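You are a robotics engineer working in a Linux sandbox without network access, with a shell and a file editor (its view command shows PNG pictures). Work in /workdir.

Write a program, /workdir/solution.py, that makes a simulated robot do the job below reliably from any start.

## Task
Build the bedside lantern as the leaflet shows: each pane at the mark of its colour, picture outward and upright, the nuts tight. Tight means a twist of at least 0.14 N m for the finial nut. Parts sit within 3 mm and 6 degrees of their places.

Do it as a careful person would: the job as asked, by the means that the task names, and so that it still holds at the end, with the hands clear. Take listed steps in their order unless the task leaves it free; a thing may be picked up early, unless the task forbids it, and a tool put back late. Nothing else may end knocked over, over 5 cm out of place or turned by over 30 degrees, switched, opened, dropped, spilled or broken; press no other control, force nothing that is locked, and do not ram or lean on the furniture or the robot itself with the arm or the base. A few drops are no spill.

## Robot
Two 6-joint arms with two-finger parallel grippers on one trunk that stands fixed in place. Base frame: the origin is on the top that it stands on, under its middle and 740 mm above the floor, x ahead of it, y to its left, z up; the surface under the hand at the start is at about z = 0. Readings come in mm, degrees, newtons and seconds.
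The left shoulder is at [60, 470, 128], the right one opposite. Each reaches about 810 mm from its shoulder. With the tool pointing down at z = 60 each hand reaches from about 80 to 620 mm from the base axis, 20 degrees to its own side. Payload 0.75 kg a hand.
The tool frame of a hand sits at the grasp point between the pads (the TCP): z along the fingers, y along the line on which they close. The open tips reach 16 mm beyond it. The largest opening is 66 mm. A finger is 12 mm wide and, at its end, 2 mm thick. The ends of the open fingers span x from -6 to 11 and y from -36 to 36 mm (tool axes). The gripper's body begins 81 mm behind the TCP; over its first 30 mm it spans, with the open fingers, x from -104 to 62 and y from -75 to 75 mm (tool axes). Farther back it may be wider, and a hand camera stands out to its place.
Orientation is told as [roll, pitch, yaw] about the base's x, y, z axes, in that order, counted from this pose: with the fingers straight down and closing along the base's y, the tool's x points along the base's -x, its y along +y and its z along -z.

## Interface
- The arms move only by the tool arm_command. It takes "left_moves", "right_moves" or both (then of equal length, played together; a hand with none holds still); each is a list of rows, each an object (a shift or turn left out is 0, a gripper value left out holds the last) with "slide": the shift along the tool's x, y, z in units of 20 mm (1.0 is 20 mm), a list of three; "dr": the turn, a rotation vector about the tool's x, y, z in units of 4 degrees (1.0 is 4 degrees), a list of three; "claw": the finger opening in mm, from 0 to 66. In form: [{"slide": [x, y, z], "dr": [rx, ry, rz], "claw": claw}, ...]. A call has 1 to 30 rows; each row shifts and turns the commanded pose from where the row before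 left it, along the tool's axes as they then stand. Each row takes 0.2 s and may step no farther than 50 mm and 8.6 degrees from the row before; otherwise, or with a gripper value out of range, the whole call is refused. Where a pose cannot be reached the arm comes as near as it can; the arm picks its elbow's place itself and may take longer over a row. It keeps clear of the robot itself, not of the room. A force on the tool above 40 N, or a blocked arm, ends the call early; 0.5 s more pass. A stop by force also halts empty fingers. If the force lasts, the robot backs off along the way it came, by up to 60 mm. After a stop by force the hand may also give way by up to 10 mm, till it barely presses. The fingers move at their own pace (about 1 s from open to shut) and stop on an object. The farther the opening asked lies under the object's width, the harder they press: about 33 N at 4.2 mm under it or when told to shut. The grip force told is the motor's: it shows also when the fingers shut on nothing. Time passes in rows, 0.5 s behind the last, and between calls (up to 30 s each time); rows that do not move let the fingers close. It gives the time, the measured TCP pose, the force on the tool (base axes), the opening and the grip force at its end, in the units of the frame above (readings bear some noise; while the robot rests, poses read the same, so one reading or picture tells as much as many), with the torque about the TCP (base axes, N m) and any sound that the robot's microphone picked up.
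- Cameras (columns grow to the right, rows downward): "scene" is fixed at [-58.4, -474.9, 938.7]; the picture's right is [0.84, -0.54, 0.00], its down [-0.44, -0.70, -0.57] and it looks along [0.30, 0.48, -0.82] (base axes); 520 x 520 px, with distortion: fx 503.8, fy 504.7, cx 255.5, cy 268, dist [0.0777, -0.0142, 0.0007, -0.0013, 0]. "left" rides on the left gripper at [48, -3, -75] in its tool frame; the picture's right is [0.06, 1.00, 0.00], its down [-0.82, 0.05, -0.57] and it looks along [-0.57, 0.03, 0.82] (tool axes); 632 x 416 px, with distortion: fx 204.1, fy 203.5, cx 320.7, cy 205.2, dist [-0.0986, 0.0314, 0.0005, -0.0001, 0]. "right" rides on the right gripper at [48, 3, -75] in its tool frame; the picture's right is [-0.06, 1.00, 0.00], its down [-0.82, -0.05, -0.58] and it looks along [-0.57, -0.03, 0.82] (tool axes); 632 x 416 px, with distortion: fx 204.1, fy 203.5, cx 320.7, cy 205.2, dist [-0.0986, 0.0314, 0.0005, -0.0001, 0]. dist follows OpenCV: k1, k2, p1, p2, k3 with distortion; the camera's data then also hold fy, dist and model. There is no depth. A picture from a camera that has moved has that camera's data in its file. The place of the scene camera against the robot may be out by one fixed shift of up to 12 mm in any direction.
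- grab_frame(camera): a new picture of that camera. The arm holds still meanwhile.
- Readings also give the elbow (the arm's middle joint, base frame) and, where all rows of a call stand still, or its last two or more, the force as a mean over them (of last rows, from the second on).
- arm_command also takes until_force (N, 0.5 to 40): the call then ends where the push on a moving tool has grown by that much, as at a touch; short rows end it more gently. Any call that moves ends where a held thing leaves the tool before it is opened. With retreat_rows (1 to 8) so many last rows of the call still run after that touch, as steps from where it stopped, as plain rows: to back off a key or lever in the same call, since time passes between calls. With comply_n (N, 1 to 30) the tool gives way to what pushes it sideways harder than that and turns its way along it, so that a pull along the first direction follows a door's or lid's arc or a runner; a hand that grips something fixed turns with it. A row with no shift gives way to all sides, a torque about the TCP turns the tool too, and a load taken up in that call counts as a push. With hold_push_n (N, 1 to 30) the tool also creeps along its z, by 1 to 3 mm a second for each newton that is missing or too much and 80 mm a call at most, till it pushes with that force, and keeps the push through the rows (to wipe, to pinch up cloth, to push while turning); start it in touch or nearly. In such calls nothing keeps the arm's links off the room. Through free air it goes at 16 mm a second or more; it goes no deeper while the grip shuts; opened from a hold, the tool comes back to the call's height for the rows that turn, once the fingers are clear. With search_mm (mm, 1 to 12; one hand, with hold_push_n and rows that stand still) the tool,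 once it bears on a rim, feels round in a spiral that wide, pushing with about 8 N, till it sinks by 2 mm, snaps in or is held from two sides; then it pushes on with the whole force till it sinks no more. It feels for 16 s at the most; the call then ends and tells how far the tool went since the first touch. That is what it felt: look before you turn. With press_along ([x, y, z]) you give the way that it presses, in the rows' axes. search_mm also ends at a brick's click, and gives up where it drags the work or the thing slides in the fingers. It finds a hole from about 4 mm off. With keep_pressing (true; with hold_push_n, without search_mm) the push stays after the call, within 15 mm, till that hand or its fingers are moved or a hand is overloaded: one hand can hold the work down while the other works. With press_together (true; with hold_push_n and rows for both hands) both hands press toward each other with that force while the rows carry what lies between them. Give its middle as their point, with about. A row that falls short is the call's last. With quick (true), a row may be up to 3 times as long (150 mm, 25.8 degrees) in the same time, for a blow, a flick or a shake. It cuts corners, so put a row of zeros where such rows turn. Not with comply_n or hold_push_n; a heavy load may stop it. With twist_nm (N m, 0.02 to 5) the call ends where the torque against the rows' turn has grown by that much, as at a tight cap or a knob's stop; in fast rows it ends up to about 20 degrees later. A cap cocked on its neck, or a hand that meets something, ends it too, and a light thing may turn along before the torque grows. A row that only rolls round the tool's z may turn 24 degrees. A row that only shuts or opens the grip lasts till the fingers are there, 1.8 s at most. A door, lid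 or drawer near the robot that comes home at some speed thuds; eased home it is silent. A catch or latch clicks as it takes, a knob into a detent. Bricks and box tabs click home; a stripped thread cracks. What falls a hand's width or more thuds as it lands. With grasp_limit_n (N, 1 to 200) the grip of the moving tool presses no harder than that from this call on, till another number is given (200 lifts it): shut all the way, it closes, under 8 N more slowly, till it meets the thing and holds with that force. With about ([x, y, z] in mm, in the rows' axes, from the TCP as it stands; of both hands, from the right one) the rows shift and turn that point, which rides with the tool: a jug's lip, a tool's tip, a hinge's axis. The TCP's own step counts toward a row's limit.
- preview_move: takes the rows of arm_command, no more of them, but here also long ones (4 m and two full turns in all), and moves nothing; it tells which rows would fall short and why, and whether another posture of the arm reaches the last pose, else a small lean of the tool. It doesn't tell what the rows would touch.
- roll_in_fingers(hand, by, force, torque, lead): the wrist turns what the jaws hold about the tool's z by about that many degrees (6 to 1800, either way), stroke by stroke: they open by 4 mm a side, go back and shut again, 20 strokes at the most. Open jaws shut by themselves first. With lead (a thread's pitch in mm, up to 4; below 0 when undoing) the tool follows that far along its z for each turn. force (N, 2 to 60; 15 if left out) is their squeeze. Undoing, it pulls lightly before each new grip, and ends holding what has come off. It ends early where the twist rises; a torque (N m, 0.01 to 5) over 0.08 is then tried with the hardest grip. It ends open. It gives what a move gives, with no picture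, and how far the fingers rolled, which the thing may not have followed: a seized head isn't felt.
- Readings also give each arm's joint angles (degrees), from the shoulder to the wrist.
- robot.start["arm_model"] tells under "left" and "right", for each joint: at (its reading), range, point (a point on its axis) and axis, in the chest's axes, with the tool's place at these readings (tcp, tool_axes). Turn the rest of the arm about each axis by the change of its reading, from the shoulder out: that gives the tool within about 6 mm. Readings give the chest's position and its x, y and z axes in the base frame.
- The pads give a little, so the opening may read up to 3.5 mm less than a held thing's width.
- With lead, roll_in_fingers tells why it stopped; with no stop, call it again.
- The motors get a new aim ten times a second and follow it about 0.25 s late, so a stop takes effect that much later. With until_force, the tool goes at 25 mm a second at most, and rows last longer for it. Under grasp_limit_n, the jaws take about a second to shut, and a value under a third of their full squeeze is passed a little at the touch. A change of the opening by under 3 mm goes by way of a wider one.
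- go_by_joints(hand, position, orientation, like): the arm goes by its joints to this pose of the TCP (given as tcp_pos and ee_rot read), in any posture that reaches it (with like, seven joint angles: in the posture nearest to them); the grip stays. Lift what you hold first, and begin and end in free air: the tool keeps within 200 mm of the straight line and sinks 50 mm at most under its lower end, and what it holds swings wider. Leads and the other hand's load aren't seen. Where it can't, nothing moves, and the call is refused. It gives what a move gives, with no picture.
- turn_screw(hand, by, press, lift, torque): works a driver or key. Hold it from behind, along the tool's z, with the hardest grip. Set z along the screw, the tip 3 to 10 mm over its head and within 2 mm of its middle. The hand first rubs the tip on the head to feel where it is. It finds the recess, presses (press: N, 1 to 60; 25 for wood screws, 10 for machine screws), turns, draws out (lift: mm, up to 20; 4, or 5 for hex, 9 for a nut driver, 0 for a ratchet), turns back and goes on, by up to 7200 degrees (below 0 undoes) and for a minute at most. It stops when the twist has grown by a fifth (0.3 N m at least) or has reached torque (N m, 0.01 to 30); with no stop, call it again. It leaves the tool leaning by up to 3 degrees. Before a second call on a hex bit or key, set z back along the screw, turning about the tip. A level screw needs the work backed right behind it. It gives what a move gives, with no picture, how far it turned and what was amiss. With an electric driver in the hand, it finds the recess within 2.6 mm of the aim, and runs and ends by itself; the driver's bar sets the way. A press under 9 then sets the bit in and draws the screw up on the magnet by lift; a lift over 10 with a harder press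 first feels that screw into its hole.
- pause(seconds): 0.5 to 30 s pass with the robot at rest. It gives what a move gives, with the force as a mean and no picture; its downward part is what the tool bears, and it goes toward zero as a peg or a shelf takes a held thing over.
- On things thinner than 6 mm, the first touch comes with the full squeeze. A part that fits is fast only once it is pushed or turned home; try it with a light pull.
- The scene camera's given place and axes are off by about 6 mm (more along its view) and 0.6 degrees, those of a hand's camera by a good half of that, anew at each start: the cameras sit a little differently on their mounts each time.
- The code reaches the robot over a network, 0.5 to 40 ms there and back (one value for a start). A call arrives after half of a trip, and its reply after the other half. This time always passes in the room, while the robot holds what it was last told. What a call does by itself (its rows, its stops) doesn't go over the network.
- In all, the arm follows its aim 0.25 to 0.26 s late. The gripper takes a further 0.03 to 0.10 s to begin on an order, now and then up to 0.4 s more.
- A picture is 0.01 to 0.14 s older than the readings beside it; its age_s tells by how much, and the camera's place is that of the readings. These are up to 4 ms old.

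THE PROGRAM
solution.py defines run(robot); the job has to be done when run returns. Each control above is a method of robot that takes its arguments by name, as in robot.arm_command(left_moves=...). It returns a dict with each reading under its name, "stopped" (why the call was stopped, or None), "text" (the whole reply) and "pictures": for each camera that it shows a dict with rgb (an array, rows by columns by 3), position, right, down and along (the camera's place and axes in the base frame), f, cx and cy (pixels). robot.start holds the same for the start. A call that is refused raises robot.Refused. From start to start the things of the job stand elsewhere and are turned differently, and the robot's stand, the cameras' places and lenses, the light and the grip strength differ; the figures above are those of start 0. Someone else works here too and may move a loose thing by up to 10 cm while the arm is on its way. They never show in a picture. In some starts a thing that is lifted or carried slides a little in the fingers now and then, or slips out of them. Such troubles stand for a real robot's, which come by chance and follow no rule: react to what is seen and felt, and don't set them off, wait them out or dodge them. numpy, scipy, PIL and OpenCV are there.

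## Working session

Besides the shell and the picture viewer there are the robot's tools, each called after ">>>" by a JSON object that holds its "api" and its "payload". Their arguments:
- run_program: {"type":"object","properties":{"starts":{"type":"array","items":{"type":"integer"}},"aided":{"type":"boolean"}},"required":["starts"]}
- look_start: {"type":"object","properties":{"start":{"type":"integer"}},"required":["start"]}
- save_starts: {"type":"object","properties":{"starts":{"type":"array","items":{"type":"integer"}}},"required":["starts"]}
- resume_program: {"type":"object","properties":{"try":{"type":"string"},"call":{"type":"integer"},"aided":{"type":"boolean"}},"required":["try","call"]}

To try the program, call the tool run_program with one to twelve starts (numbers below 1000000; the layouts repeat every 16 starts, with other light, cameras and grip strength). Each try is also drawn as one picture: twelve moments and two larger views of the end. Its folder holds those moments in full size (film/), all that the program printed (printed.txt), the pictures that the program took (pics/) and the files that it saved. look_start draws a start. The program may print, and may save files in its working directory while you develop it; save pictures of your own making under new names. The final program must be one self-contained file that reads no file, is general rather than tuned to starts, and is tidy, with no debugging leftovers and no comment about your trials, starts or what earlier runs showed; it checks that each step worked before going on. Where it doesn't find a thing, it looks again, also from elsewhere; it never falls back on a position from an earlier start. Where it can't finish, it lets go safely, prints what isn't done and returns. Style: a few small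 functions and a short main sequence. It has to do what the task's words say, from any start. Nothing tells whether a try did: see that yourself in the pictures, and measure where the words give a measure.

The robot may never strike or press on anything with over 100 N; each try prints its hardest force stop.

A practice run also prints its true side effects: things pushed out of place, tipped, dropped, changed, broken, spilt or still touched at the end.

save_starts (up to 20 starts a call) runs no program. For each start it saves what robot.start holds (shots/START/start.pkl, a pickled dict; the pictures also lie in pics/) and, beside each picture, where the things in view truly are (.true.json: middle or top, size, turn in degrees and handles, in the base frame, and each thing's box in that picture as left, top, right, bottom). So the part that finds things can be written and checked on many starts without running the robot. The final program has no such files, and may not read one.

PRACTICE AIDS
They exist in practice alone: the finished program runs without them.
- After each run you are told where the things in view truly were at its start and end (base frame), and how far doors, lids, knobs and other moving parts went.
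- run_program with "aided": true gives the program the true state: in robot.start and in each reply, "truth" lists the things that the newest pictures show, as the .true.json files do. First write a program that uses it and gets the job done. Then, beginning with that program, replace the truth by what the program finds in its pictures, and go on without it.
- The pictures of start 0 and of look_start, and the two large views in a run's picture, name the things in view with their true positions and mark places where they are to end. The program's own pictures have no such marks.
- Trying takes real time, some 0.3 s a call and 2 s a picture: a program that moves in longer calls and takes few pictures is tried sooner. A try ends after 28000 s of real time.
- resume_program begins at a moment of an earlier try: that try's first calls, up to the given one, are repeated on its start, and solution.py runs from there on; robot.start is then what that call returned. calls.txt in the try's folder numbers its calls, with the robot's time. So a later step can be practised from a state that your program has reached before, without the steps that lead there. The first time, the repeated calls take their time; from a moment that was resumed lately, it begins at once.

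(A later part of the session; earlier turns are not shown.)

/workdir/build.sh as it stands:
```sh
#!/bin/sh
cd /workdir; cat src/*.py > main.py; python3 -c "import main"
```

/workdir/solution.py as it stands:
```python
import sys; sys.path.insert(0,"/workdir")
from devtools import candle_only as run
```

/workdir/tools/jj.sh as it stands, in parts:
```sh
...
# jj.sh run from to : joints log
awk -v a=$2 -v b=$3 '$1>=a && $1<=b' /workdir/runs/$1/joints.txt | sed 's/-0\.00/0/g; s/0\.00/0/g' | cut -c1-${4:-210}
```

>>> {"api": "run_program", "payload": {"starts": [154,10,26,42,106,8,9,3,27,13,15,1], "aided": true}}

```text
start 154: the program ran to its end; ended at 156 s after 136 calls; force stops 0; side effects: none; picture: runs/053_start154/film.png
truly, at the start (base frame, mm): lantern base middle [381.0, -13.0, 86.0], turned 72.0 degrees; battery candle middle [154.0, -48.0, 33.0], turned 116.0 degrees; corner post middle [225.0, 140.0, 69.0], turned -90.0 degrees; corner post middle [225.0, 206.0, 69.0], turned -90.0 degrees; corner post middle [225.0, 272.0, 69.0], turned -90.0 degrees; corner post middle [225.0, 338.0, 69.0], turned -90.0 degrees; lantern pane middle [443.0, 305.0, 67.0], turned -90.0 degrees; lantern pane middle [325.0, 170.0, 67.0], turned -90.0 degrees; lantern pane middle [323.0, 305.0, 67.0], turned -90.0 degrees; lantern pane middle [443.0, 170.0, 67.0], turned -90.0 degrees; top frame middle [410.0, -205.0, 25.0], turned -90.0 degrees; lantern roof middle [205.0, -317.0, 31.0], turned 150.0 degrees; finial nut middle [335.0, -331.0, 21.0], turned 67.0 degrees; finial nut middle [379.0, -380.0, 21.0], turned -180.0 degrees; finial nut middle [482.0, -336.0, 21.0], turned 45.0 degrees; finial nut middle [498.0, -384.0, 21.0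], turned -85.0 degrees
truly, at the end (base frame, mm): lantern base middle [256.0, 6.0, 86.0], turned 72.0 degrees; battery candle middle [257.0, 6.0, 56.0], turned -98.0 degrees; corner post middle [225.0, 140.0, 69.0], turned -90.0 degrees; corner post middle [225.0, 206.0, 69.0], turned -90.0 degrees; corner post middle [225.0, 272.0, 69.0], turned -90.0 degrees; corner post middle [225.0, 338.0, 69.0], turned -90.0 degrees; lantern pane middle [442.0, 305.0, 67.0], turned -90.0 degrees; lantern pane middle [325.0, 170.0, 67.0], turned -90.0 degrees; lantern pane middle [323.0, 305.0, 67.0], turned -90.0 degrees; lantern pane middle [443.0, 170.0, 67.0], turned -90.0 degrees; top frame middle [410.0, -205.0, 25.0], turned -90.0 degrees; lantern roof middle [205.0, -317.0, 31.0], turned 150.0 degrees; finial nut middle [335.0, -331.0, 21.0], turned 67.0 degrees; finial nut middle [379.0, -380.0, 21.0], turned -180.0 degrees; finial nut middle [482.0, -336.0, 21.0], turned 45.0 degrees; finial nut middle [498.0, -384.0, 21.0], turned -85.0 degrees
The lantern is built.

start 10: the program ran to its end; ended at 158 s after 134 calls; force stops 0; side effects: none; picture: runs/053_start10/film.png
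truly, at the start (base frame, mm): lantern base middle [381.0, -13.0, 86.0], turned 72.0 degrees; battery candle middle [154.0, -48.0, 33.0], turned 116.0 degrees; corner post middle [225.0, 140.0, 69.0], turned -90.0 degrees; corner post middle [225.0, 206.0, 69.0], turned -90.0 degrees; corner post middle [225.0, 272.0, 69.0], turned -90.0 degrees; corner post middle [225.0, 338.0, 69.0], turned -90.0 degrees; lantern pane middle [443.0, 305.0, 67.0], turned -90.0 degrees; lantern pane middle [325.0, 170.0, 67.0], turned -90.0 degrees; lantern pane middle [323.0, 305.0, 67.0], turned -90.0 degrees; lantern pane middle [443.0, 170.0, 67.0], turned -90.0 degrees; top frame middle [410.0, -205.0, 25.0], turned -90.0 degrees; lantern roof middle [205.0, -317.0, 31.0], turned 150.0 degrees; finial nut middle [335.0, -331.0, 21.0], turned 67.0 degrees; finial nut middle [379.0, -380.0, 21.0], turned -180.0 degrees; finial nut middle [482.0, -336.0, 21.0], turned 45.0 degrees; finial nut middle [498.0, -384.0, 21.0], turned -85.0 degrees
truly, at the end (base frame, mm): lantern base middle [261.0, 5.0, 86.0], turned 73.0 degrees; battery candle middle [262.0, 5.0, 56.0], turned -99.0 degrees; corner post middle [225.0, 140.0, 69.0], turned -90.0 degrees; corner post middle [225.0, 206.0, 69.0], turned -90.0 degrees; corner post middle [225.0, 272.0, 69.0], turned -90.0 degrees; corner post middle [225.0, 338.0, 69.0], turned -90.0 degrees; lantern pane middle [442.0, 305.0, 67.0], turned -90.0 degrees; lantern pane middle [325.0, 170.0, 67.0], turned -90.0 degrees; lantern pane middle [323.0, 305.0, 67.0], turned -90.0 degrees; lantern pane middle [443.0, 170.0, 67.0], turned -90.0 degrees; top frame middle [410.0, -205.0, 25.0], turned -90.0 degrees; lantern roof middle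 [205.0, -317.0, 31.0], turned 150.0 degrees; finial nut middle [335.0, -331.0, 21.0], turned 67.0 degrees; finial nut middle [379.0, -380.0, 21.0], turned -180.0 degrees; finial nut middle [482.0, -336.0, 21.0], turned 45.0 degrees; finial nut middle [498.0, -384.0, 21.0], turned -85.0 degrees
The lantern is built.

start 26: the program ran to its end; ended at 170 s after 142 calls; force stops 0; side effects: none; picture: runs/053_start26/film.png
truly, at the start (base frame, mm): lantern base middle [381.0, -13.0, 86.0], turned 72.0 degrees; battery candle middle [154.0, -48.0, 33.0], turned 116.0 degrees; corner post middle [225.0, 140.0, 69.0], turned -90.0 degrees; corner post middle [225.0, 206.0, 69.0], turned -90.0 degrees; corner post middle [225.0, 272.0, 69.0], turned -90.0 degrees; corner post middle [225.0, 338.0, 69.0], turned -90.0 degrees; lantern pane middle [443.0, 305.0, 67.0], turned -90.0 degrees; lantern pane middle [325.0, 170.0, 67.0], turned -90.0 degrees; lantern pane middle [323.0, 305.0, 67.0], turned -90.0 degrees; lantern pane middle [443.0, 170.0, 67.0], turned -90.0 degrees; top frame middle [410.0, -205.0, 25.0], turned -90.0 degrees; lantern roof middle [205.0, -317.0, 31.0], turned 150.0 degrees; finial nut middle [335.0, -331.0, 21.0], turned 67.0 degrees; finial nut middle [379.0, -380.0, 21.0], turned -180.0 degrees; finial nut middle [482.0, -336.0, 21.0], turned 45.0 degrees; finial nut middle [498.0, -384.0, 21.0], turned -85.0 degrees
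truly, at the end (base frame, mm): lantern base middle [261.0, 3.0, 86.0], turned 73.0 degrees; battery candle middle [261.0, 4.0, 56.0], turned -99.0 degrees; corner post middle [225.0, 140.0, 69.0], turned -90.0 degrees; corner post middle [225.0, 206.0, 69.0], turned -90.0 degrees; corner post middle [225.0, 272.0, 69.0], turned -90.0 degrees; corner post middle [225.0, 338.0, 69.0], turned -90.0 degrees; lantern pane middle [442.0, 305.0, 67.0], turned -90.0 degrees; lantern pane middle [325.0, 170.0, 67.0], turned -90.0 degrees; lantern pane middle [323.0, 305.0, 67.0], turned -90.0 degrees; lantern pane middle [443.0, 170.0, 67.0], turned -90.0 degrees; top frame middle [410.0, -205.0, 25.0], turned -90.0 degrees; lantern roof middle [205.0, -317.0, 31.0], turned 150.0 degrees; finial nut middle [335.0, -331.0, 21.0], turned 67.0 degrees; finial nut middle [379.0, -380.0, 21.0], turned -180.0 degrees; finial nut middle [482.0, -336.0, 21.0], turned 45.0 degrees; finial nut middle [498.0, -384.0, 21.0], turned -85.0 degrees
The lantern is built.

start 42: the program ran to its end; ended at 161 s after 139 calls; force stops 0; side effects: none; picture: runs/053_start42/film.png
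truly, at the start (base frame, mm): lantern base middle [381.0, -13.0, 86.0], turned 72.0 degrees; battery candle middle [154.0, -48.0, 33.0], turned 116.0 degrees; corner post middle [225.0, 140.0, 69.0], turned -90.0 degrees; corner post middle [225.0, 206.0, 69.0], turned -90.0 degrees; corner post middle [225.0, 272.0, 69.0], turned -90.0 degrees; corner post middle [225.0, 338.0, 69.0], turned -90.0 degrees; lantern pane middle [443.0, 305.0, 67.0], turned -90.0 degrees; lantern pane middle [325.0, 170.0, 67.0], turned -90.0 degrees; lantern pane middle [323.0, 305.0, 67.0], turned -90.0 degrees; lantern pane middle [443.0, 170.0, 67.0], turned -90.0 degrees; top frame middle [410.0, -205.0, 25.0], turned -90.0 degrees; lantern roof middle [205.0, -317.0, 31.0], turned 150.0 degrees; finial nut middle [335.0, -331.0, 21.0], turned 67.0 degrees; finial nut middle [379.0, -380.0, 21.0], turned -180.0 degrees; finial nut middle [482.0, -336.0, 21.0], turned 45.0 degrees; finial nut middle [498.0, -384.0, 21.0], turned -85.0 degrees
truly, at the end (base frame, mm): lantern base middle [259.0, 4.0, 86.0], turned 73.0 degrees; battery candle middle [259.0, 4.0, 56.0], turned 89.0 degrees; corner post middle [225.0, 140.0, 69.0], turned -90.0 degrees; corner post middle [225.0, 206.0, 69.0], turned -90.0 degrees; corner post middle [225.0, 272.0, 69.0], turned -90.0 degrees; corner post middle [225.0, 338.0, 69.0], turned -90.0 degrees; lantern pane middle [442.0, 305.0, 67.0], turned -90.0 degrees; lantern pane middle [325.0, 170.0, 67.0], turned -90.0 degrees; lantern pane middle [323.0, 305.0, 67.0], turned -90.0 degrees; lantern pane middle [443.0, 170.0, 67.0], turned -90.0 degrees; top frame middle [410.0, -205.0, 25.0], turned -90.0 degrees; lantern roof middle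 [205.0, -317.0, 31.0], turned 150.0 degrees; finial nut middle [335.0, -331.0, 21.0], turned 67.0 degrees; finial nut middle [379.0, -380.0, 21.0], turned -180.0 degrees; finial nut middle [482.0, -336.0, 21.0], turned 45.0 degrees; finial nut middle [498.0, -384.0, 21.0], turned -85.0 degrees
The lantern is built.

start 106: the program ran to its end; ended at 157 s after 135 calls; force stops 0; side effects: none; picture: runs/053_start106/film.png
truly, at the start (base frame, mm): lantern base middle [381.0, -13.0, 86.0], turned 72.0 degrees; battery candle middle [154.0, -48.0, 33.0], turned 116.0 degrees; corner post middle [225.0, 140.0, 69.0], turned -90.0 degrees; corner post middle [225.0, 206.0, 69.0], turned -90.0 degrees; corner post middle [225.0, 272.0, 69.0], turned -90.0 degrees; corner post middle [225.0, 338.0, 69.0], turned -90.0 degrees; lantern pane middle [443.0, 305.0, 67.0], turned -90.0 degrees; lantern pane middle [325.0, 170.0, 67.0], turned -90.0 degrees; lantern pane middle [323.0, 305.0, 67.0], turned -90.0 degrees; lantern pane middle [443.0, 170.0, 67.0], turned -90.0 degrees; top frame middle [410.0, -205.0, 25.0], turned -90.0 degrees; lantern roof middle [205.0, -317.0, 31.0], turned 150.0 degrees; finial nut middle [335.0, -331.0, 21.0], turned 67.0 degrees; finial nut middle [379.0, -380.0, 21.0], turned -180.0 degrees; finial nut middle [482.0, -336.0, 21.0], turned 45.0 degrees; finial nut middle [498.0, -384.0, 21.0], turned -85.0 degrees
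truly, at the end (base frame, mm): lantern base middle [260.0, 4.0, 86.0], turned 73.0 degrees; battery candle middle [261.0, 4.0, 56.0], turned -100.0 degrees; corner post middle [225.0, 140.0, 69.0], turned -90.0 degrees; corner post middle [225.0, 206.0, 69.0], turned -90.0 degrees; corner post middle [225.0, 272.0, 69.0], turned -90.0 degrees; corner post middle [225.0, 338.0, 69.0], turned -90.0 degrees; lantern pane middle [442.0, 305.0, 67.0], turned -90.0 degrees; lantern pane middle [325.0, 170.0, 67.0], turned -90.0 degrees; lantern pane middle [323.0, 305.0, 67.0], turned -90.0 degrees; lantern pane middle [443.0, 170.0, 67.0], turned -90.0 degrees; top frame middle [410.0, -205.0, 25.0], turned -90.0 degrees; lantern roof middle [205.0, -317.0, 31.0], turned 150.0 degrees; finial nut middle [335.0, -331.0, 21.0], turned 67.0 degrees; finial nut middle [379.0, -380.0, 21.0], turned -180.0 degrees; finial nut middle [482.0, -336.0, 21.0], turned 45.0 degrees; finial nut middle [498.0, -384.0, 21.0], turned -85.0 degrees
The lantern is built.

start 8: the program ran to its end; ended at 199 s after 173 calls; force stops 0; side effects: none; picture: runs/053_start8/film.png
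truly, at the start (base frame, mm): lantern base middle [352.0, 33.0, 86.0], turned 101.0 degrees; battery candle middle [204.0, -30.0, 38.0], turned 102.0 degrees; corner post middle [225.0, 190.0, 69.0], turned -90.0 degrees; corner post middle [225.0, 256.0, 69.0], turned -90.0 degrees; corner post middle [225.0, 322.0, 69.0], turned -90.0 degrees; corner post middle [225.0, 388.0, 69.0], turned -90.0 degrees; lantern pane middle [443.0, 355.0, 67.0], turned -90.0 degrees; lantern pane middle [325.0, 220.0, 67.0], turned -90.0 degrees; lantern pane middle [323.0, 355.0, 67.0], turned -90.0 degrees; lantern pane middle [443.0, 220.0, 67.0], turned -90.0 degrees; top frame middle [410.0, -155.0, 25.0], turned -90.0 degrees; lantern roof middle [221.0, -413.0, 22.0], turned -89.0 degrees; finial nut middle [241.0, -288.0, 21.0], turned -135.0 degrees; finial nut middle [314.0, -293.0, 21.0], turned 140.0 degrees; finial nut middle [413.0, -316.0, 21.0], turned 48.0 degrees; finial nut middle [491.0, -327.0, 21.0], turned 33.0 degrees
truly, at the end (base frame, mm): lantern base middle [259.0, 9.0, 86.0], turned 102.0 degrees; battery candle middle [260.0, 10.0, 56.0], turned -94.0 degrees; corner post middle [225.0, 190.0, 69.0], turned -90.0 degrees; corner post middle [225.0, 256.0, 69.0], turned -90.0 degrees; corner post middle [225.0, 322.0, 69.0], turned -90.0 degrees; corner post middle [225.0, 388.0, 69.0], turned -90.0 degrees; lantern pane middle [442.0, 355.0, 67.0], turned -90.0 degrees; lantern pane middle [325.0, 220.0, 67.0], turned -90.0 degrees; lantern pane middle [323.0, 355.0, 67.0], turned -90.0 degrees; lantern pane middle [443.0, 220.0, 67.0], turned -90.0 degrees; top frame middle [410.0, -155.0, 25.0], turned -90.0 degrees; lantern roof middle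 [221.0, -413.0, 22.0], turned -89.0 degrees; finial nut middle [241.0, -288.0, 21.0], turned -135.0 degrees; finial nut middle [314.0, -293.0, 21.0], turned 140.0 degrees; finial nut middle [413.0, -316.0, 21.0], turned 48.0 degrees; finial nut middle [491.0, -327.0, 21.0], turned 33.0 degrees
The lantern is built.

start 9: the program ran to its end; ended at 145 s after 125 calls; force stops 0; side effects: none; picture: runs/053_start9/film.png
truly, at the start (base frame, mm): lantern base middle [325.0, 0.0, 86.0], turned -90.0 degrees; battery candle middle [291.0, -123.0, 38.0], turned -58.0 degrees; corner post middle [225.0, 140.0, 69.0], turned -90.0 degrees; corner post middle [225.0, 206.0, 69.0], turned -90.0 degrees; corner post middle [225.0, 272.0, 69.0], turned -90.0 degrees; corner post middle [225.0, 338.0, 69.0], turned -90.0 degrees; lantern pane middle [443.0, 305.0, 67.0], turned -90.0 degrees; lantern pane middle [323.0, 170.0, 67.0], turned -90.0 degrees; lantern pane middle [323.0, 305.0, 67.0], turned -90.0 degrees; lantern pane middle [443.0, 170.0, 67.0], turned -90.0 degrees; top frame middle [410.0, -205.0, 25.0], turned -90.0 degrees; lantern roof middle [415.0, -466.0, 22.0], turned -2.0 degrees; finial nut middle [230.0, -331.0, 21.0], turned -36.0 degrees; finial nut middle [396.0, -319.0, 21.0], turned -4.0 degrees; finial nut middle [464.0, -335.0, 21.0], turned -175.0 degrees; finial nut middle [525.0, -388.0, 12.0], turned -100.0 degrees
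truly, at the end (base frame, mm): lantern base middle [243.0, 1.0, 86.0], turned -89.0 degrees; battery candle middle [243.0, 1.0, 56.0], turned -28.0 degrees; corner post middle [225.0, 140.0, 69.0], turned -90.0 degrees; corner post middle [225.0, 206.0, 69.0], turned -90.0 degrees; corner post middle [225.0, 272.0, 69.0], turned -90.0 degrees; corner post middle [225.0, 338.0, 69.0], turned -90.0 degrees; lantern pane middle [442.0, 305.0, 67.0], turned -90.0 degrees; lantern pane middle [323.0, 170.0, 67.0], turned -90.0 degrees; lantern pane middle [322.0, 305.0, 67.0], turned -90.0 degrees; lantern pane middle [443.0, 170.0, 67.0], turned -90.0 degrees; top frame middle [410.0, -205.0, 25.0], turned -90.0 degrees; lantern roof middle [415.0, -466.0, 22.0], turned -2.0 degrees; finial nut middle [230.0, -331.0, 21.0], turned -36.0 degrees; finial nut middle [396.0, -319.0, 21.0], turned -4.0 degrees; finial nut middle [525.0, -388.0, 12.0], turned -100.0 degrees; orange t-shirt middle [410.0, 523.0, 22.0], its own corners (two of the hem, then the upper outer ends) [[387.0, 573.0, 3.0], [416.0, 519.0, 2.0], [348.0, 491.0, 1.0], [525.0, 567.0, 2.0]], the middle of its top edge [445.0, 478.0, 2.0], 22% lying open
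The lantern is built.

start 3: the program ran to its end; ended at 214 s after 183 calls; force stops 0; side effects: none; picture: runs/053_start3/film.png
truly, at the start (base frame, mm): lantern base middle [325.0, 0.0, 86.0], turned -90.0 degrees; battery candle middle [89.0, 22.0, 29.0], turned 42.0 degrees; corner post middle [225.0, 140.0, 69.0], turned -90.0 degrees; corner post middle [225.0, 206.0, 69.0], turned -90.0 degrees; corner post middle [225.0, 272.0, 69.0], turned -90.0 degrees; corner post middle [225.0, 338.0, 69.0], turned -90.0 degrees; lantern pane middle [443.0, 305.0, 67.0], turned -90.0 degrees; lantern pane middle [323.0, 170.0, 67.0], turned -90.0 degrees; lantern pane middle [323.0, 305.0, 67.0], turned -90.0 degrees; lantern pane middle [443.0, 170.0, 67.0], turned -90.0 degrees; top frame middle [410.0, -205.0, 25.0], turned -90.0 degrees; lantern roof middle [526.0, -431.0, 22.0], turned -60.0 degrees; finial nut middle [301.0, -251.0, 21.0], turned -34.0 degrees; finial nut middle [329.0, -373.0, 21.0], turned 90.0 degrees; finial nut middle [411.0, -335.0, 21.0], turned 90.0 degrees; finial nut middle [535.0, -275.0, 12.0], turned -44.0 degrees
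truly, at the end (base frame, mm): lantern base middle [246.0, 8.0, 86.0], turned -89.0 degrees; battery candle middle [246.0, 8.0, 56.0], turned 115.0 degrees; corner post middle [225.0, 140.0, 69.0], turned -90.0 degrees; corner post middle [225.0, 206.0, 69.0], turned -90.0 degrees; corner post middle [225.0, 272.0, 69.0], turned -90.0 degrees; corner post middle [225.0, 338.0, 69.0], turned -90.0 degrees; lantern pane middle [442.0, 305.0, 67.0], turned -90.0 degrees; lantern pane middle [323.0, 170.0, 67.0], turned -90.0 degrees; lantern pane middle [322.0, 305.0, 67.0], turned -90.0 degrees; lantern pane middle [443.0, 170.0, 67.0], turned -90.0 degrees; top frame middle [410.0, -205.0, 25.0], turned -90.0 degrees; lantern roof middle [526.0, -431.0, 22.0], turned -60.0 degrees; finial nut middle [301.0, -251.0, 21.0], turned -34.0 degrees; finial nut middle [329.0, -373.0, 21.0], turned 90.0 degrees; finial nut middle [411.0, -335.0, 21.0], turned 90.0 degrees; finial nut middle [535.0, -275.0, 12.0], turned -44.0 degrees
The lantern is built.

start 27: the program ran to its end; ended at 157 s after 131 calls; force stops 0; side effects: none; picture: runs/053_start27/film.png
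truly, at the start (base frame, mm): lantern base middle [325.0, 0.0, 86.0], turned -90.0 degrees; battery candle middle [464.0, 73.0, 38.0], turned 148.0 degrees; corner post middle [225.0, 140.0, 69.0], turned -90.0 degrees; corner post middle [225.0, 206.0, 69.0], turned -90.0 degrees; corner post middle [225.0, 272.0, 69.0], turned -90.0 degrees; corner post middle [225.0, 338.0, 69.0], turned -90.0 degrees; lantern pane middle [443.0, 305.0, 67.0], turned -90.0 degrees; lantern pane middle [323.0, 170.0, 67.0], turned -90.0 degrees; lantern pane middle [323.0, 305.0, 67.0], turned -90.0 degrees; lantern pane middle [443.0, 170.0, 67.0], turned -90.0 degrees; top frame middle [410.0, -205.0, 25.0], turned -90.0 degrees; lantern roof middle [115.0, -74.0, 22.0], turned -7.0 degrees; finial nut middle [250.0, -321.0, 21.0], turned -82.0 degrees; finial nut middle [323.0, -374.0, 21.0], turned 23.0 degrees; finial nut middle [364.0, -346.0, 21.0], turned 179.0 degrees; finial nut middle [450.0, -364.0, 21.0], turned -139.0 degrees
truly, at the end (base frame, mm): lantern base middle [267.0, 0.0, 86.0], turned -90.0 degrees; battery candle middle [266.0, 0.0, 56.0], turned -179.0 degrees; corner post middle [225.0, 140.0, 69.0], turned -90.0 degrees; corner post middle [225.0, 206.0, 69.0], turned -90.0 degrees; corner post middle [225.0, 272.0, 69.0], turned -90.0 degrees; corner post middle [225.0, 338.0, 69.0], turned -90.0 degrees; lantern pane middle [442.0, 305.0, 67.0], turned -90.0 degrees; lantern pane middle [323.0, 170.0, 67.0], turned -90.0 degrees; lantern pane middle [322.0, 305.0, 67.0], turned -90.0 degrees; lantern pane middle [443.0, 170.0, 67.0], turned -90.0 degrees; top frame middle [410.0, -205.0, 25.0], turned -90.0 degrees; lantern roof middle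 [115.0, -74.0, 22.0], turned -7.0 degrees; finial nut middle [250.0, -321.0, 21.0], turned -82.0 degrees; finial nut middle [323.0, -374.0, 21.0], turned 23.0 degrees; finial nut middle [364.0, -346.0, 21.0], turned 179.0 degrees; finial nut middle [450.0, -364.0, 21.0], turned -139.0 degrees
The lantern is built.

start 13: the program ran to its end; ended at 151 s after 126 calls; force stops 0; side effects: none; picture: runs/053_start13/film.png
truly, at the start (base frame, mm): lantern base middle [173.0, -7.0, 84.0], turned 69.0 degrees; battery candle middle [411.0, -52.0, 38.0], turned -98.0 degrees; corner post middle [225.0, 140.0, 69.0], turned -90.0 degrees; corner post middle [225.0, 206.0, 69.0], turned -90.0 degrees; corner post middle [225.0, 272.0, 69.0], turned -90.0 degrees; corner post middle [225.0, 338.0, 69.0], turned -90.0 degrees; lantern pane middle [443.0, 305.0, 67.0], turned -90.0 degrees; lantern pane middle [325.0, 170.0, 67.0], turned -90.0 degrees; lantern pane middle [323.0, 305.0, 67.0], turned -90.0 degrees; lantern pane middle [443.0, 170.0, 67.0], turned -90.0 degrees; top frame middle [410.0, -205.0, 25.0], turned -90.0 degrees; lantern roof middle [271.0, -422.0, 27.0], turned -94.0 degrees; finial nut middle [295.0, -288.0, 21.0], turned 106.0 degrees; finial nut middle [379.0, -365.0, 21.0], turned -84.0 degrees; finial nut middle [542.0, -278.0, 8.0], turned -36.0 degrees; finial nut middle [596.0, -282.0, 12.0], turned 84.0 degrees
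truly, at the end (base frame, mm): lantern base middle [232.0, 4.0, 85.0], turned 90.0 degrees; battery candle middle [233.0, 4.0, 55.0], turned -57.0 degrees; corner post middle [225.0, 140.0, 69.0], turned -90.0 degrees; corner post middle [225.0, 206.0, 69.0], turned -90.0 degrees; corner post middle [225.0, 272.0, 69.0], turned -90.0 degrees; corner post middle [225.0, 338.0, 69.0], turned -90.0 degrees; lantern pane middle [443.0, 305.0, 67.0], turned -90.0 degrees; lantern pane middle [325.0, 170.0, 67.0], turned -90.0 degrees; lantern pane middle [323.0, 305.0, 67.0], turned -90.0 degrees; lantern pane middle [443.0, 170.0, 67.0], turned -90.0 degrees; top frame middle [410.0, -205.0, 25.0], turned -90.0 degrees; lantern roof middle [271.0, -422.0, 27.0], turned -94.0 degrees; finial nut middle [295.0, -288.0, 21.0], turned 106.0 degrees; finial nut middle [379.0, -365.0, 21.0], turned -84.0 degrees; orange t-shirt middle [410.0, 523.0, 22.0], its own corners (two of the hem, then the upper outer ends) [[387.0, 573.0, 3.0], [416.0, 519.0, 2.0], [348.0, 491.0, 1.0], [525.0, 567.0, 2.0]], the middle of its top edge [445.0, 478.0, 2.0], 22% lying open; teal shorts middle [164.0, 705.0, 18.0], its own corners (two of the hem, then the upper outer ends) [[108.0, 714.0, 1.0], [205.0, 721.0, 1.0], [278.0, 713.0, 2.0], [208.0, 679.0, 1.0]], the middle of its top edge [282.0, 652.0, 6.0], 41% lying open
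The lantern is built.

start 15: the program ran to its end; ended at 216 s after 170 calls; force stops 0; side effects: none; picture: runs/053_start15/film.png
truly, at the start (base frame, mm): lantern base middle [194.0, 8.0, 85.0], turned -65.0 degrees; battery candle middle [364.0, -2.0, 38.0], turned 96.0 degrees; corner post middle [225.0, 140.0, 69.0], turned -90.0 degrees; corner post middle [225.0, 206.0, 69.0], turned -90.0 degrees; corner post middle [225.0, 272.0, 69.0], turned -90.0 degrees; corner post middle [225.0, 338.0, 69.0], turned -90.0 degrees; lantern pane middle [443.0, 305.0, 67.0], turned -90.0 degrees; lantern pane middle [325.0, 170.0, 67.0], turned -90.0 degrees; lantern pane middle [323.0, 305.0, 67.0], turned -90.0 degrees; lantern pane middle [443.0, 170.0, 67.0], turned -90.0 degrees; top frame middle [410.0, -205.0, 25.0], turned -90.0 degrees; lantern roof middle [420.0, -429.0, 27.0], turned 159.0 degrees; finial nut middle [273.0, -352.0, 21.0], turned 178.0 degrees; finial nut middle [312.0, -389.0, 21.0], turned -42.0 degrees; finial nut middle [384.0, -317.0, 21.0], turned 110.0 degrees; finial nut middle [500.0, -375.0, 21.0], turned 159.0 degrees
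truly, at the end (base frame, mm): lantern base middle [232.0, -7.0, 85.0], turned -90.0 degrees; battery candle middle [233.0, -7.0, 55.0], turned 93.0 degrees; corner post middle [225.0, 140.0, 69.0], turned -90.0 degrees; corner post middle [225.0, 206.0, 69.0], turned -90.0 degrees; corner post middle [225.0, 272.0, 69.0], turned -90.0 degrees; corner post middle [225.0, 338.0, 69.0], turned -90.0 degrees; lantern pane middle [443.0, 305.0, 67.0], turned -90.0 degrees; lantern pane middle [325.0, 170.0, 67.0], turned -90.0 degrees; lantern pane middle [323.0, 305.0, 67.0], turned -90.0 degrees; lantern pane middle [443.0, 170.0, 67.0], turned -90.0 degrees; top frame middle [410.0, -205.0, 25.0], turned -90.0 degrees; lantern roof middle [420.0, -429.0, 27.0], turned 159.0 degrees; finial nut middle [273.0, -352.0, 21.0], turned 178.0 degrees; finial nut middle [312.0, -389.0, 21.0], turned -42.0 degrees; finial nut middle [384.0, -317.0, 21.0], turned 110.0 degrees; finial nut middle [500.0, -375.0, 21.0], turned 159.0 degrees
The lantern is built.

start 1: the program ran to its end; ended at 190 s after 162 calls; force stops 0; side effects: none; picture: runs/053_start1/film.png
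truly, at the start (base frame, mm): lantern base middle [325.0, 200.0, 86.0], turned -90.0 degrees; battery candle middle [315.0, -246.0, 29.0], turned 33.0 degrees; corner post middle [225.0, 340.0, 69.0], turned -90.0 degrees; corner post middle [225.0, 406.0, 69.0], turned -90.0 degrees; corner post middle [225.0, 472.0, 69.0], turned -90.0 degrees; corner post middle [225.0, 538.0, 69.0], turned -90.0 degrees; lantern pane middle [443.0, 505.0, 67.0], turned -90.0 degrees; lantern pane middle [323.0, 370.0, 67.0], turned -90.0 degrees; lantern pane middle [323.0, 505.0, 67.0], turned -90.0 degrees; lantern pane middle [443.0, 370.0, 67.0], turned -90.0 degrees; top frame middle [410.0, -5.0, 25.0], turned -90.0 degrees; lantern roof middle [103.0, 168.0, 22.0], turned -52.0 degrees; finial nut middle [301.0, 30.0, 21.0], turned 74.0 degrees; finial nut middle [353.0, -135.0, 21.0], turned 90.0 degrees; finial nut middle [408.0, -117.0, 21.0], turned 10.0 degrees; finial nut middle [542.0, -50.0, 8.0], turned -76.0 degrees
truly, at the end (base frame, mm): lantern base middle [268.0, 167.0, 86.0], turned -89.0 degrees; battery candle middle [268.0, 167.0, 56.0], turned 101.0 degrees; corner post middle [225.0, 340.0, 69.0], turned -90.0 degrees; corner post middle [225.0, 406.0, 69.0], turned -90.0 degrees; corner post middle [225.0, 472.0, 69.0], turned -90.0 degrees; corner post middle [225.0, 538.0, 69.0], turned -90.0 degrees; lantern pane middle [442.0, 505.0, 67.0], turned -90.0 degrees; lantern pane middle [323.0, 370.0, 67.0], turned -90.0 degrees; lantern pane middle [322.0, 505.0, 67.0], turned -90.0 degrees; lantern pane middle [443.0, 370.0, 67.0], turned -90.0 degrees; top frame middle [410.0, -5.0, 25.0], turned -90.0 degrees; lantern roof middle [103.0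, 168.0, 22.0], turned -52.0 degrees; finial nut middle [301.0, 30.0, 21.0], turned 74.0 degrees; finial nut middle [353.0, -135.0, 21.0], turned 90.0 degrees; finial nut middle [408.0, -117.0, 21.0], turned 10.0 degrees; finial nut middle [542.0, -50.0, 8.0], turned -76.0 degrees
The lantern is built.
```

```bash
cd /workdir; grep -h "DRAG" runs/053_*/log.txt; s=27; n=$(grep -m1 DRAG runs/053_start$s/log.txt | cut -d' ' -f5); awk -v a=$n '$1>=a' runs/053_start$s/joints.txt | sed 's/ d \[[^]]*\]//; s/ M \[[^]]*\]//' | cut -c1-160 | head -24; awk -v a=$n '$1>=a' runs/053_start$s/log.txt | grep "track\|SITE" | cut -c1-100 | head -20
```

```text
157 DRAG True from 139 left [-0 1] off [-1.0 -0.1 1.3]
129 DRAG True from 101 left [-6 -0] off [0.1 0.2 1.2]
130 DRAG True from 100 left [-2 -0] off [0.2 0.1 1.2]
121 DRAG True from 101 left [33 -2] off [-1.1 -0.5 1.0]
165 DRAG True from 147 left [28 -8] off [0.4 0.5 1.5]
131 DRAG True from 101 left [0 0] off [0.3 -0.5 1.1]
137 DRAG True from 109 left [-1 1] off [-0.1 -0.0 1.4]
126 DRAG True from 106 left [1 -0] off [-1.1 -0.3 1.5]
178 DRAG True from 152 left [-1 1] off [-1.6 0.4 1.1]
134 DRAG True from 100 left [1 -0] off [1.5 0.4 1.3]
112 DRAG True from 106 left [-95 -24] off [5.9 1.9 5.3]
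168 DRAG True from 140 left [-6 -1] off [1.0 -0.5 1.3]
120 DRAG True from 96 left [-1 1] off [-1.3 0.1 1.3]
107 l 3 135.4 lead [0.02 -1.51 -0.38 -0.04 -0.18 0.01] q [-61 54 47 2 79 -62] p [329.5 3.5 56.3] F [5 -8 0] gap 36.7 25.8
108 r 15 139.0 lead [-0.44 -0.17 -1.03 0.26 0.28 -0.61] q [60 -29 103 -1 106 3] p [134.6 -345.1 280.2] F [1 1 -5] gap 65.9 0.1
109 l 2 139.9 lead [-0.62 -2.44 0.41 -0.38 -0.00 -0.20] q [-61 53 48 2 78 -62] p [327.8 4.9 56.7] F [9 -14 -3] gap 36.7 25.8
111 l 2 141.0 lead [-0.96 -1.98 -0.04 -0.49 0.11 0.04] q [-61 53 48 2 79 -63] p [323.0 7.8 57.9] F [4 -4 -2] gap 36.7 25.7
113 l 1 141.8 lead [-1.10 -1.96 0.05 -0.53 -0.12 0.17] q [-61 53 49 2 78 -62] p [322.5 7.3 56.3] F [9 -11 0] gap 36.7 26.1
115 l 2 142.9 lead [-1.54 -1.96 0.03 -0.58 -0.15 -0.05] q [-62 52 51 2 78 -63] p [315.3 8.8 56.0] F [7 -3 -2] gap 36.7 25.3
117 l 2 143.9 lead [-1.90 -2.04 0.24 -0.64 -0.06 -0.14] q [-63 51 52 2 77 -64] p [308.0 8.0 56.2] F [10 -10 -0] gap 36.7 25.6
119 l 2 145.0 lead [-2.03 -2.18 0.52 -0.66 -0.10 -0.18] q [-64 50 53 2 77 -65] p [298.8 6.4 56.1] F [8 -9 0] gap 36.7 26.1
121 l 2 146.1 lead [-1.97 -2.03 0.34 -0.95 -0.25 -0.07] q [-65 49 55 2 76 -66] p [287.8 6.6 56.5] F [10 -9 0] gap 36.7 25.5
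123 l 2 147.1 lead [-2.27 -1.95 0.23 -0.82 -0.15 -0.27] q [-66 49 56 2 76 -67] p [278.9 5.5 56.4] F [9 -9 1] gap 36.7 26.2
125 l 1 148.0 lead [-2.12 -2.19 0.66 -0.81 -0.65 -0.23] q [-66 48 56 1 76 -67] p [272.5 3.9 56.4] F [9 -10 0] gap 36.7 25.8
127 l 3 149.2 lead [0.14 -1.02 -0.99 -0.03 0.27 0.01] q [-67 48 57 1 75 -67] p [270.5 4.0 57.3] F [-2 5 -3] gap 36.7 25.2
128 l 3 150.6 lead [0.17 -1.03 -0.52 -0.03 -0.19 0.03] q [-67 48 57 1 76 -67] p [270.5 3.3 59.6] F [-2 2 -1] gap 53.4 0.0
129 l 3 151.7 lead [0.06 -2.25 -0.35 0.04 -0.39 -0.24] q [-66 48 55 1 78 -67] p [271.7 2.4 69.0] F [3 -5 -4] gap 53.4 0.1
130 l 6 153.5 lead [-0.04 -1.91 -0.82 0.11 0.19 -0.20] q [-67 45 48 1 86 -68] p [270.6 3.1 126.3] F [1 -1 -4] gap 53.4 0.2
131 l 14 156.9 lead [-0.46 -0.61 0.13 0.14 0.19 -0.49] q [-61 -27 102 2 105 -1] p [136.6 344.9 280.2] F [1 -3 3] gap 53.4 0.0
SITE [269.4 3.9 8.8] from [325.4 3.9 8.8 -0.1 0.1 0.5]
110  track l 0.76 [1.3 -1.2 -0.0 0.0 -0.0 -0.0] tilt 0.1
112  track l 0.75 [-0.3 -0.2 0.1 0.2 0.0 -0.1] tilt 0.2
114  track l 0.76 [0.1 0.5 -0.2 -0.1 -0.1 0.0] tilt 0.1
116  track l 0.74 [-0.5 -0.8 0.2 0.0 0.0 -0.2] tilt 0.1
118  track l 0.71 [-0.6 0.1 -0.1 0.1 0.0 -0.1] tilt 0.1
120  track l 0.73 [-0.5 0.3 0.0 -0.1 0.0 0.1] tilt 0.1
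122  track l 0.72 [-0.6 -0.8 0.1 0.4 -0.0 0.2] tilt 0.4
124  track l 0.75 [-0.0 -0.2 -0.1 -0.4 0.0 0.0] tilt 0.1
126  track l 0.72 [-0.6 -0.4 -0.0 0.1 -0.0 0.1] tilt 0.1
```

```bash
cd /workdir; s=8; awk '$1>=103 && $1<=113' runs/053_start$s/joints.txt | sed 's/ M \[[^]]*\]//' | cut -c1-200; awk '$1>=100 && $1<=113' runs/053_start$s/log.txt | cut -c1-150; for s in 154 10 26 42 106; do n=$(grep -m1 DRAG runs/053_start$s/log.txt | cut -d' ' -f5); awk -v a=$n '$1>a' runs/053_start$s/joints.txt | grep -v " r 1[0-9] \| l 1[0-9] " | head -8 | sed 's/.* p \[[^ ]* [^ ]* \([^]]*\)\].*/\1/' | tr '\n' ' '; echo; done
```

```text
107 l 3 143.0 d [-0.02 -1.78 -0.83 -0.11 0.33 0.10] lead [0.05 -1.31 -0.60 -0.01 0.05 -0.11] q [-56 51 51 1 78 -68] p [354.9 35.0 55.8] F [5 -8 4] gap 36.3 32.3
108 r 16 146.8 d [-33.13 -44.10 -8.75 77.67 53.39 -115.34] lead [0.06 -0.38 -0.70 0.18 0.03 0.23] q [61 -27 102 -4 105 -2] p [135.6 -345.3 281.5] F [-0 0 -3] gap 66.0 0.0
109 l 2 147.8 d [-0.99 -1.84 2.34 0.36 -1.30 -1.38] lead [-0.74 -2.13 0.15 0.04 -0.14 -0.40] q [-56 50 53 1 77 -69] p [353.0 36.4 57.1] F [9 -13 -1] gap 36.3 32.9
111 l 2 148.8 d [-0.25 2.08 -1.52 0.06 0.82 0.34] lead [-0.27 -0.10 -0.74 -0.13 0.08 -0.10] q [-57 50 52 1 78 -69] p [348.5 32.5 59.9] F [-5 8 -0] gap 36.3 32.3
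113 l 2 149.9 d [0.29 -1.43 0.47 0.06 -0.36 0.10] lead [0.05 -1.50 -0.30 -0.03 -0.18 0.02] q [-57 50 52 1 78 -69] p [348.3 32.1 59.9] F [2 -4 -1] gap 36.3 32.1
100   along 1.5 at [0.2 -0.0 1.1] [0.4 0.8 0.2] F [-2 2 4] gap 36.3 
101   along -1.9 at [0.2 0.0 1.0] [0.5 0.7 -0.0] F [-6 9 5] gap 36.3 
102   along -2.0 at [0.2 0.1 0.8] [0.3 0.7 0.0] F [1 -2 16] gap 36.3 
104  track l 0.72 [0.1 -0.8 -0.1 -0.1 -0.0 0.0] tilt 0.2
104  track r 0.79 [-0.1 0.4 0.0 -0.1 -0.0 -0.0] tilt 0.1
104  look l base:0.73/0.1 top frame:0.78/0.2 yellow:0.66/0.2
104  look r candle:0.82/0.0
106  look l candle:0.76/0.6
106  look r candle:0.78/0.1
106 CHECK_HOLD l t 141.3 gap 36.3 [355.3 35.1 55.2] [0.5 0.1 -1.1 0.0 0.6 0.3] true[353 32 56]y-95.0t1 d[1 -2 -0]
106 INSERTED candle depth 4 at [-0.2 0.5 0.9] [0.3 0.4 -0.2] true[353 32 56]y-95.0t1 d[1 -2 -0]
106 SET_DOWN l t 141.3 gap 36.3 [355.3 35.1 55.2] [0.5 0.1 -1.1 0.0 0.6 0.3] true[353 32 56]y-95.0t1 d[1 -2 -0]
110  track l 0.73 [-0.9 0.7 0.1 -0.1 0.0 0.1] tilt 0.0
110  look l candle:0.71/0.1
112  track l 0.71 [-4.9 -2.6 0.2 -0.6 0.1 0.2] tilt 0.6
112  look l candle:0.78/0.1
112 DRAG True from 106 left [-95 -24] off [5.9 1.9 5.3]
57.0 57.4 58.8 57.5 56.3 56.3 56.4 56.4 
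55.2 56.2 56.9 55.9 55.4 55.2 55.2 55.2 
54.9 56.9 55.8 54.7 54.9 55.0 54.8 54.8 
56.5 56.9 57.9 58.0 56.4 56.7 56.5 56.5 
55.8 57.0 57.3 56.7 55.6 55.7 55.6 55.8 
```

```bash
cd /workdir; ./build.sh; mkdir -p old/src14; cp src/*.py old/src14/; cp main.py solution.py; python3 -m pyflakes solution.py 2>&1 | head; grep -n "open(\|import\|print(" solution.py
```

```text
python3.13: No module named pyflakes
7:import contextlib
8:import functools
9:import itertools
10:import math
11:import operator
13:import cv2
14:import numpy as np
15:from numpy.linalg import inv, norm
16:from scipy.spatial import ConvexHull
17:from scipy.spatial.transform import Rotation
1439:            print(f"Trying again: {mishap}.")
1642:        print("Trying again: the roof is not seated.")
1683:        print("The lantern is built.")
1685:        print(f"Stopped: {failure}. Not done: {', '.join(to_do)}.")
```

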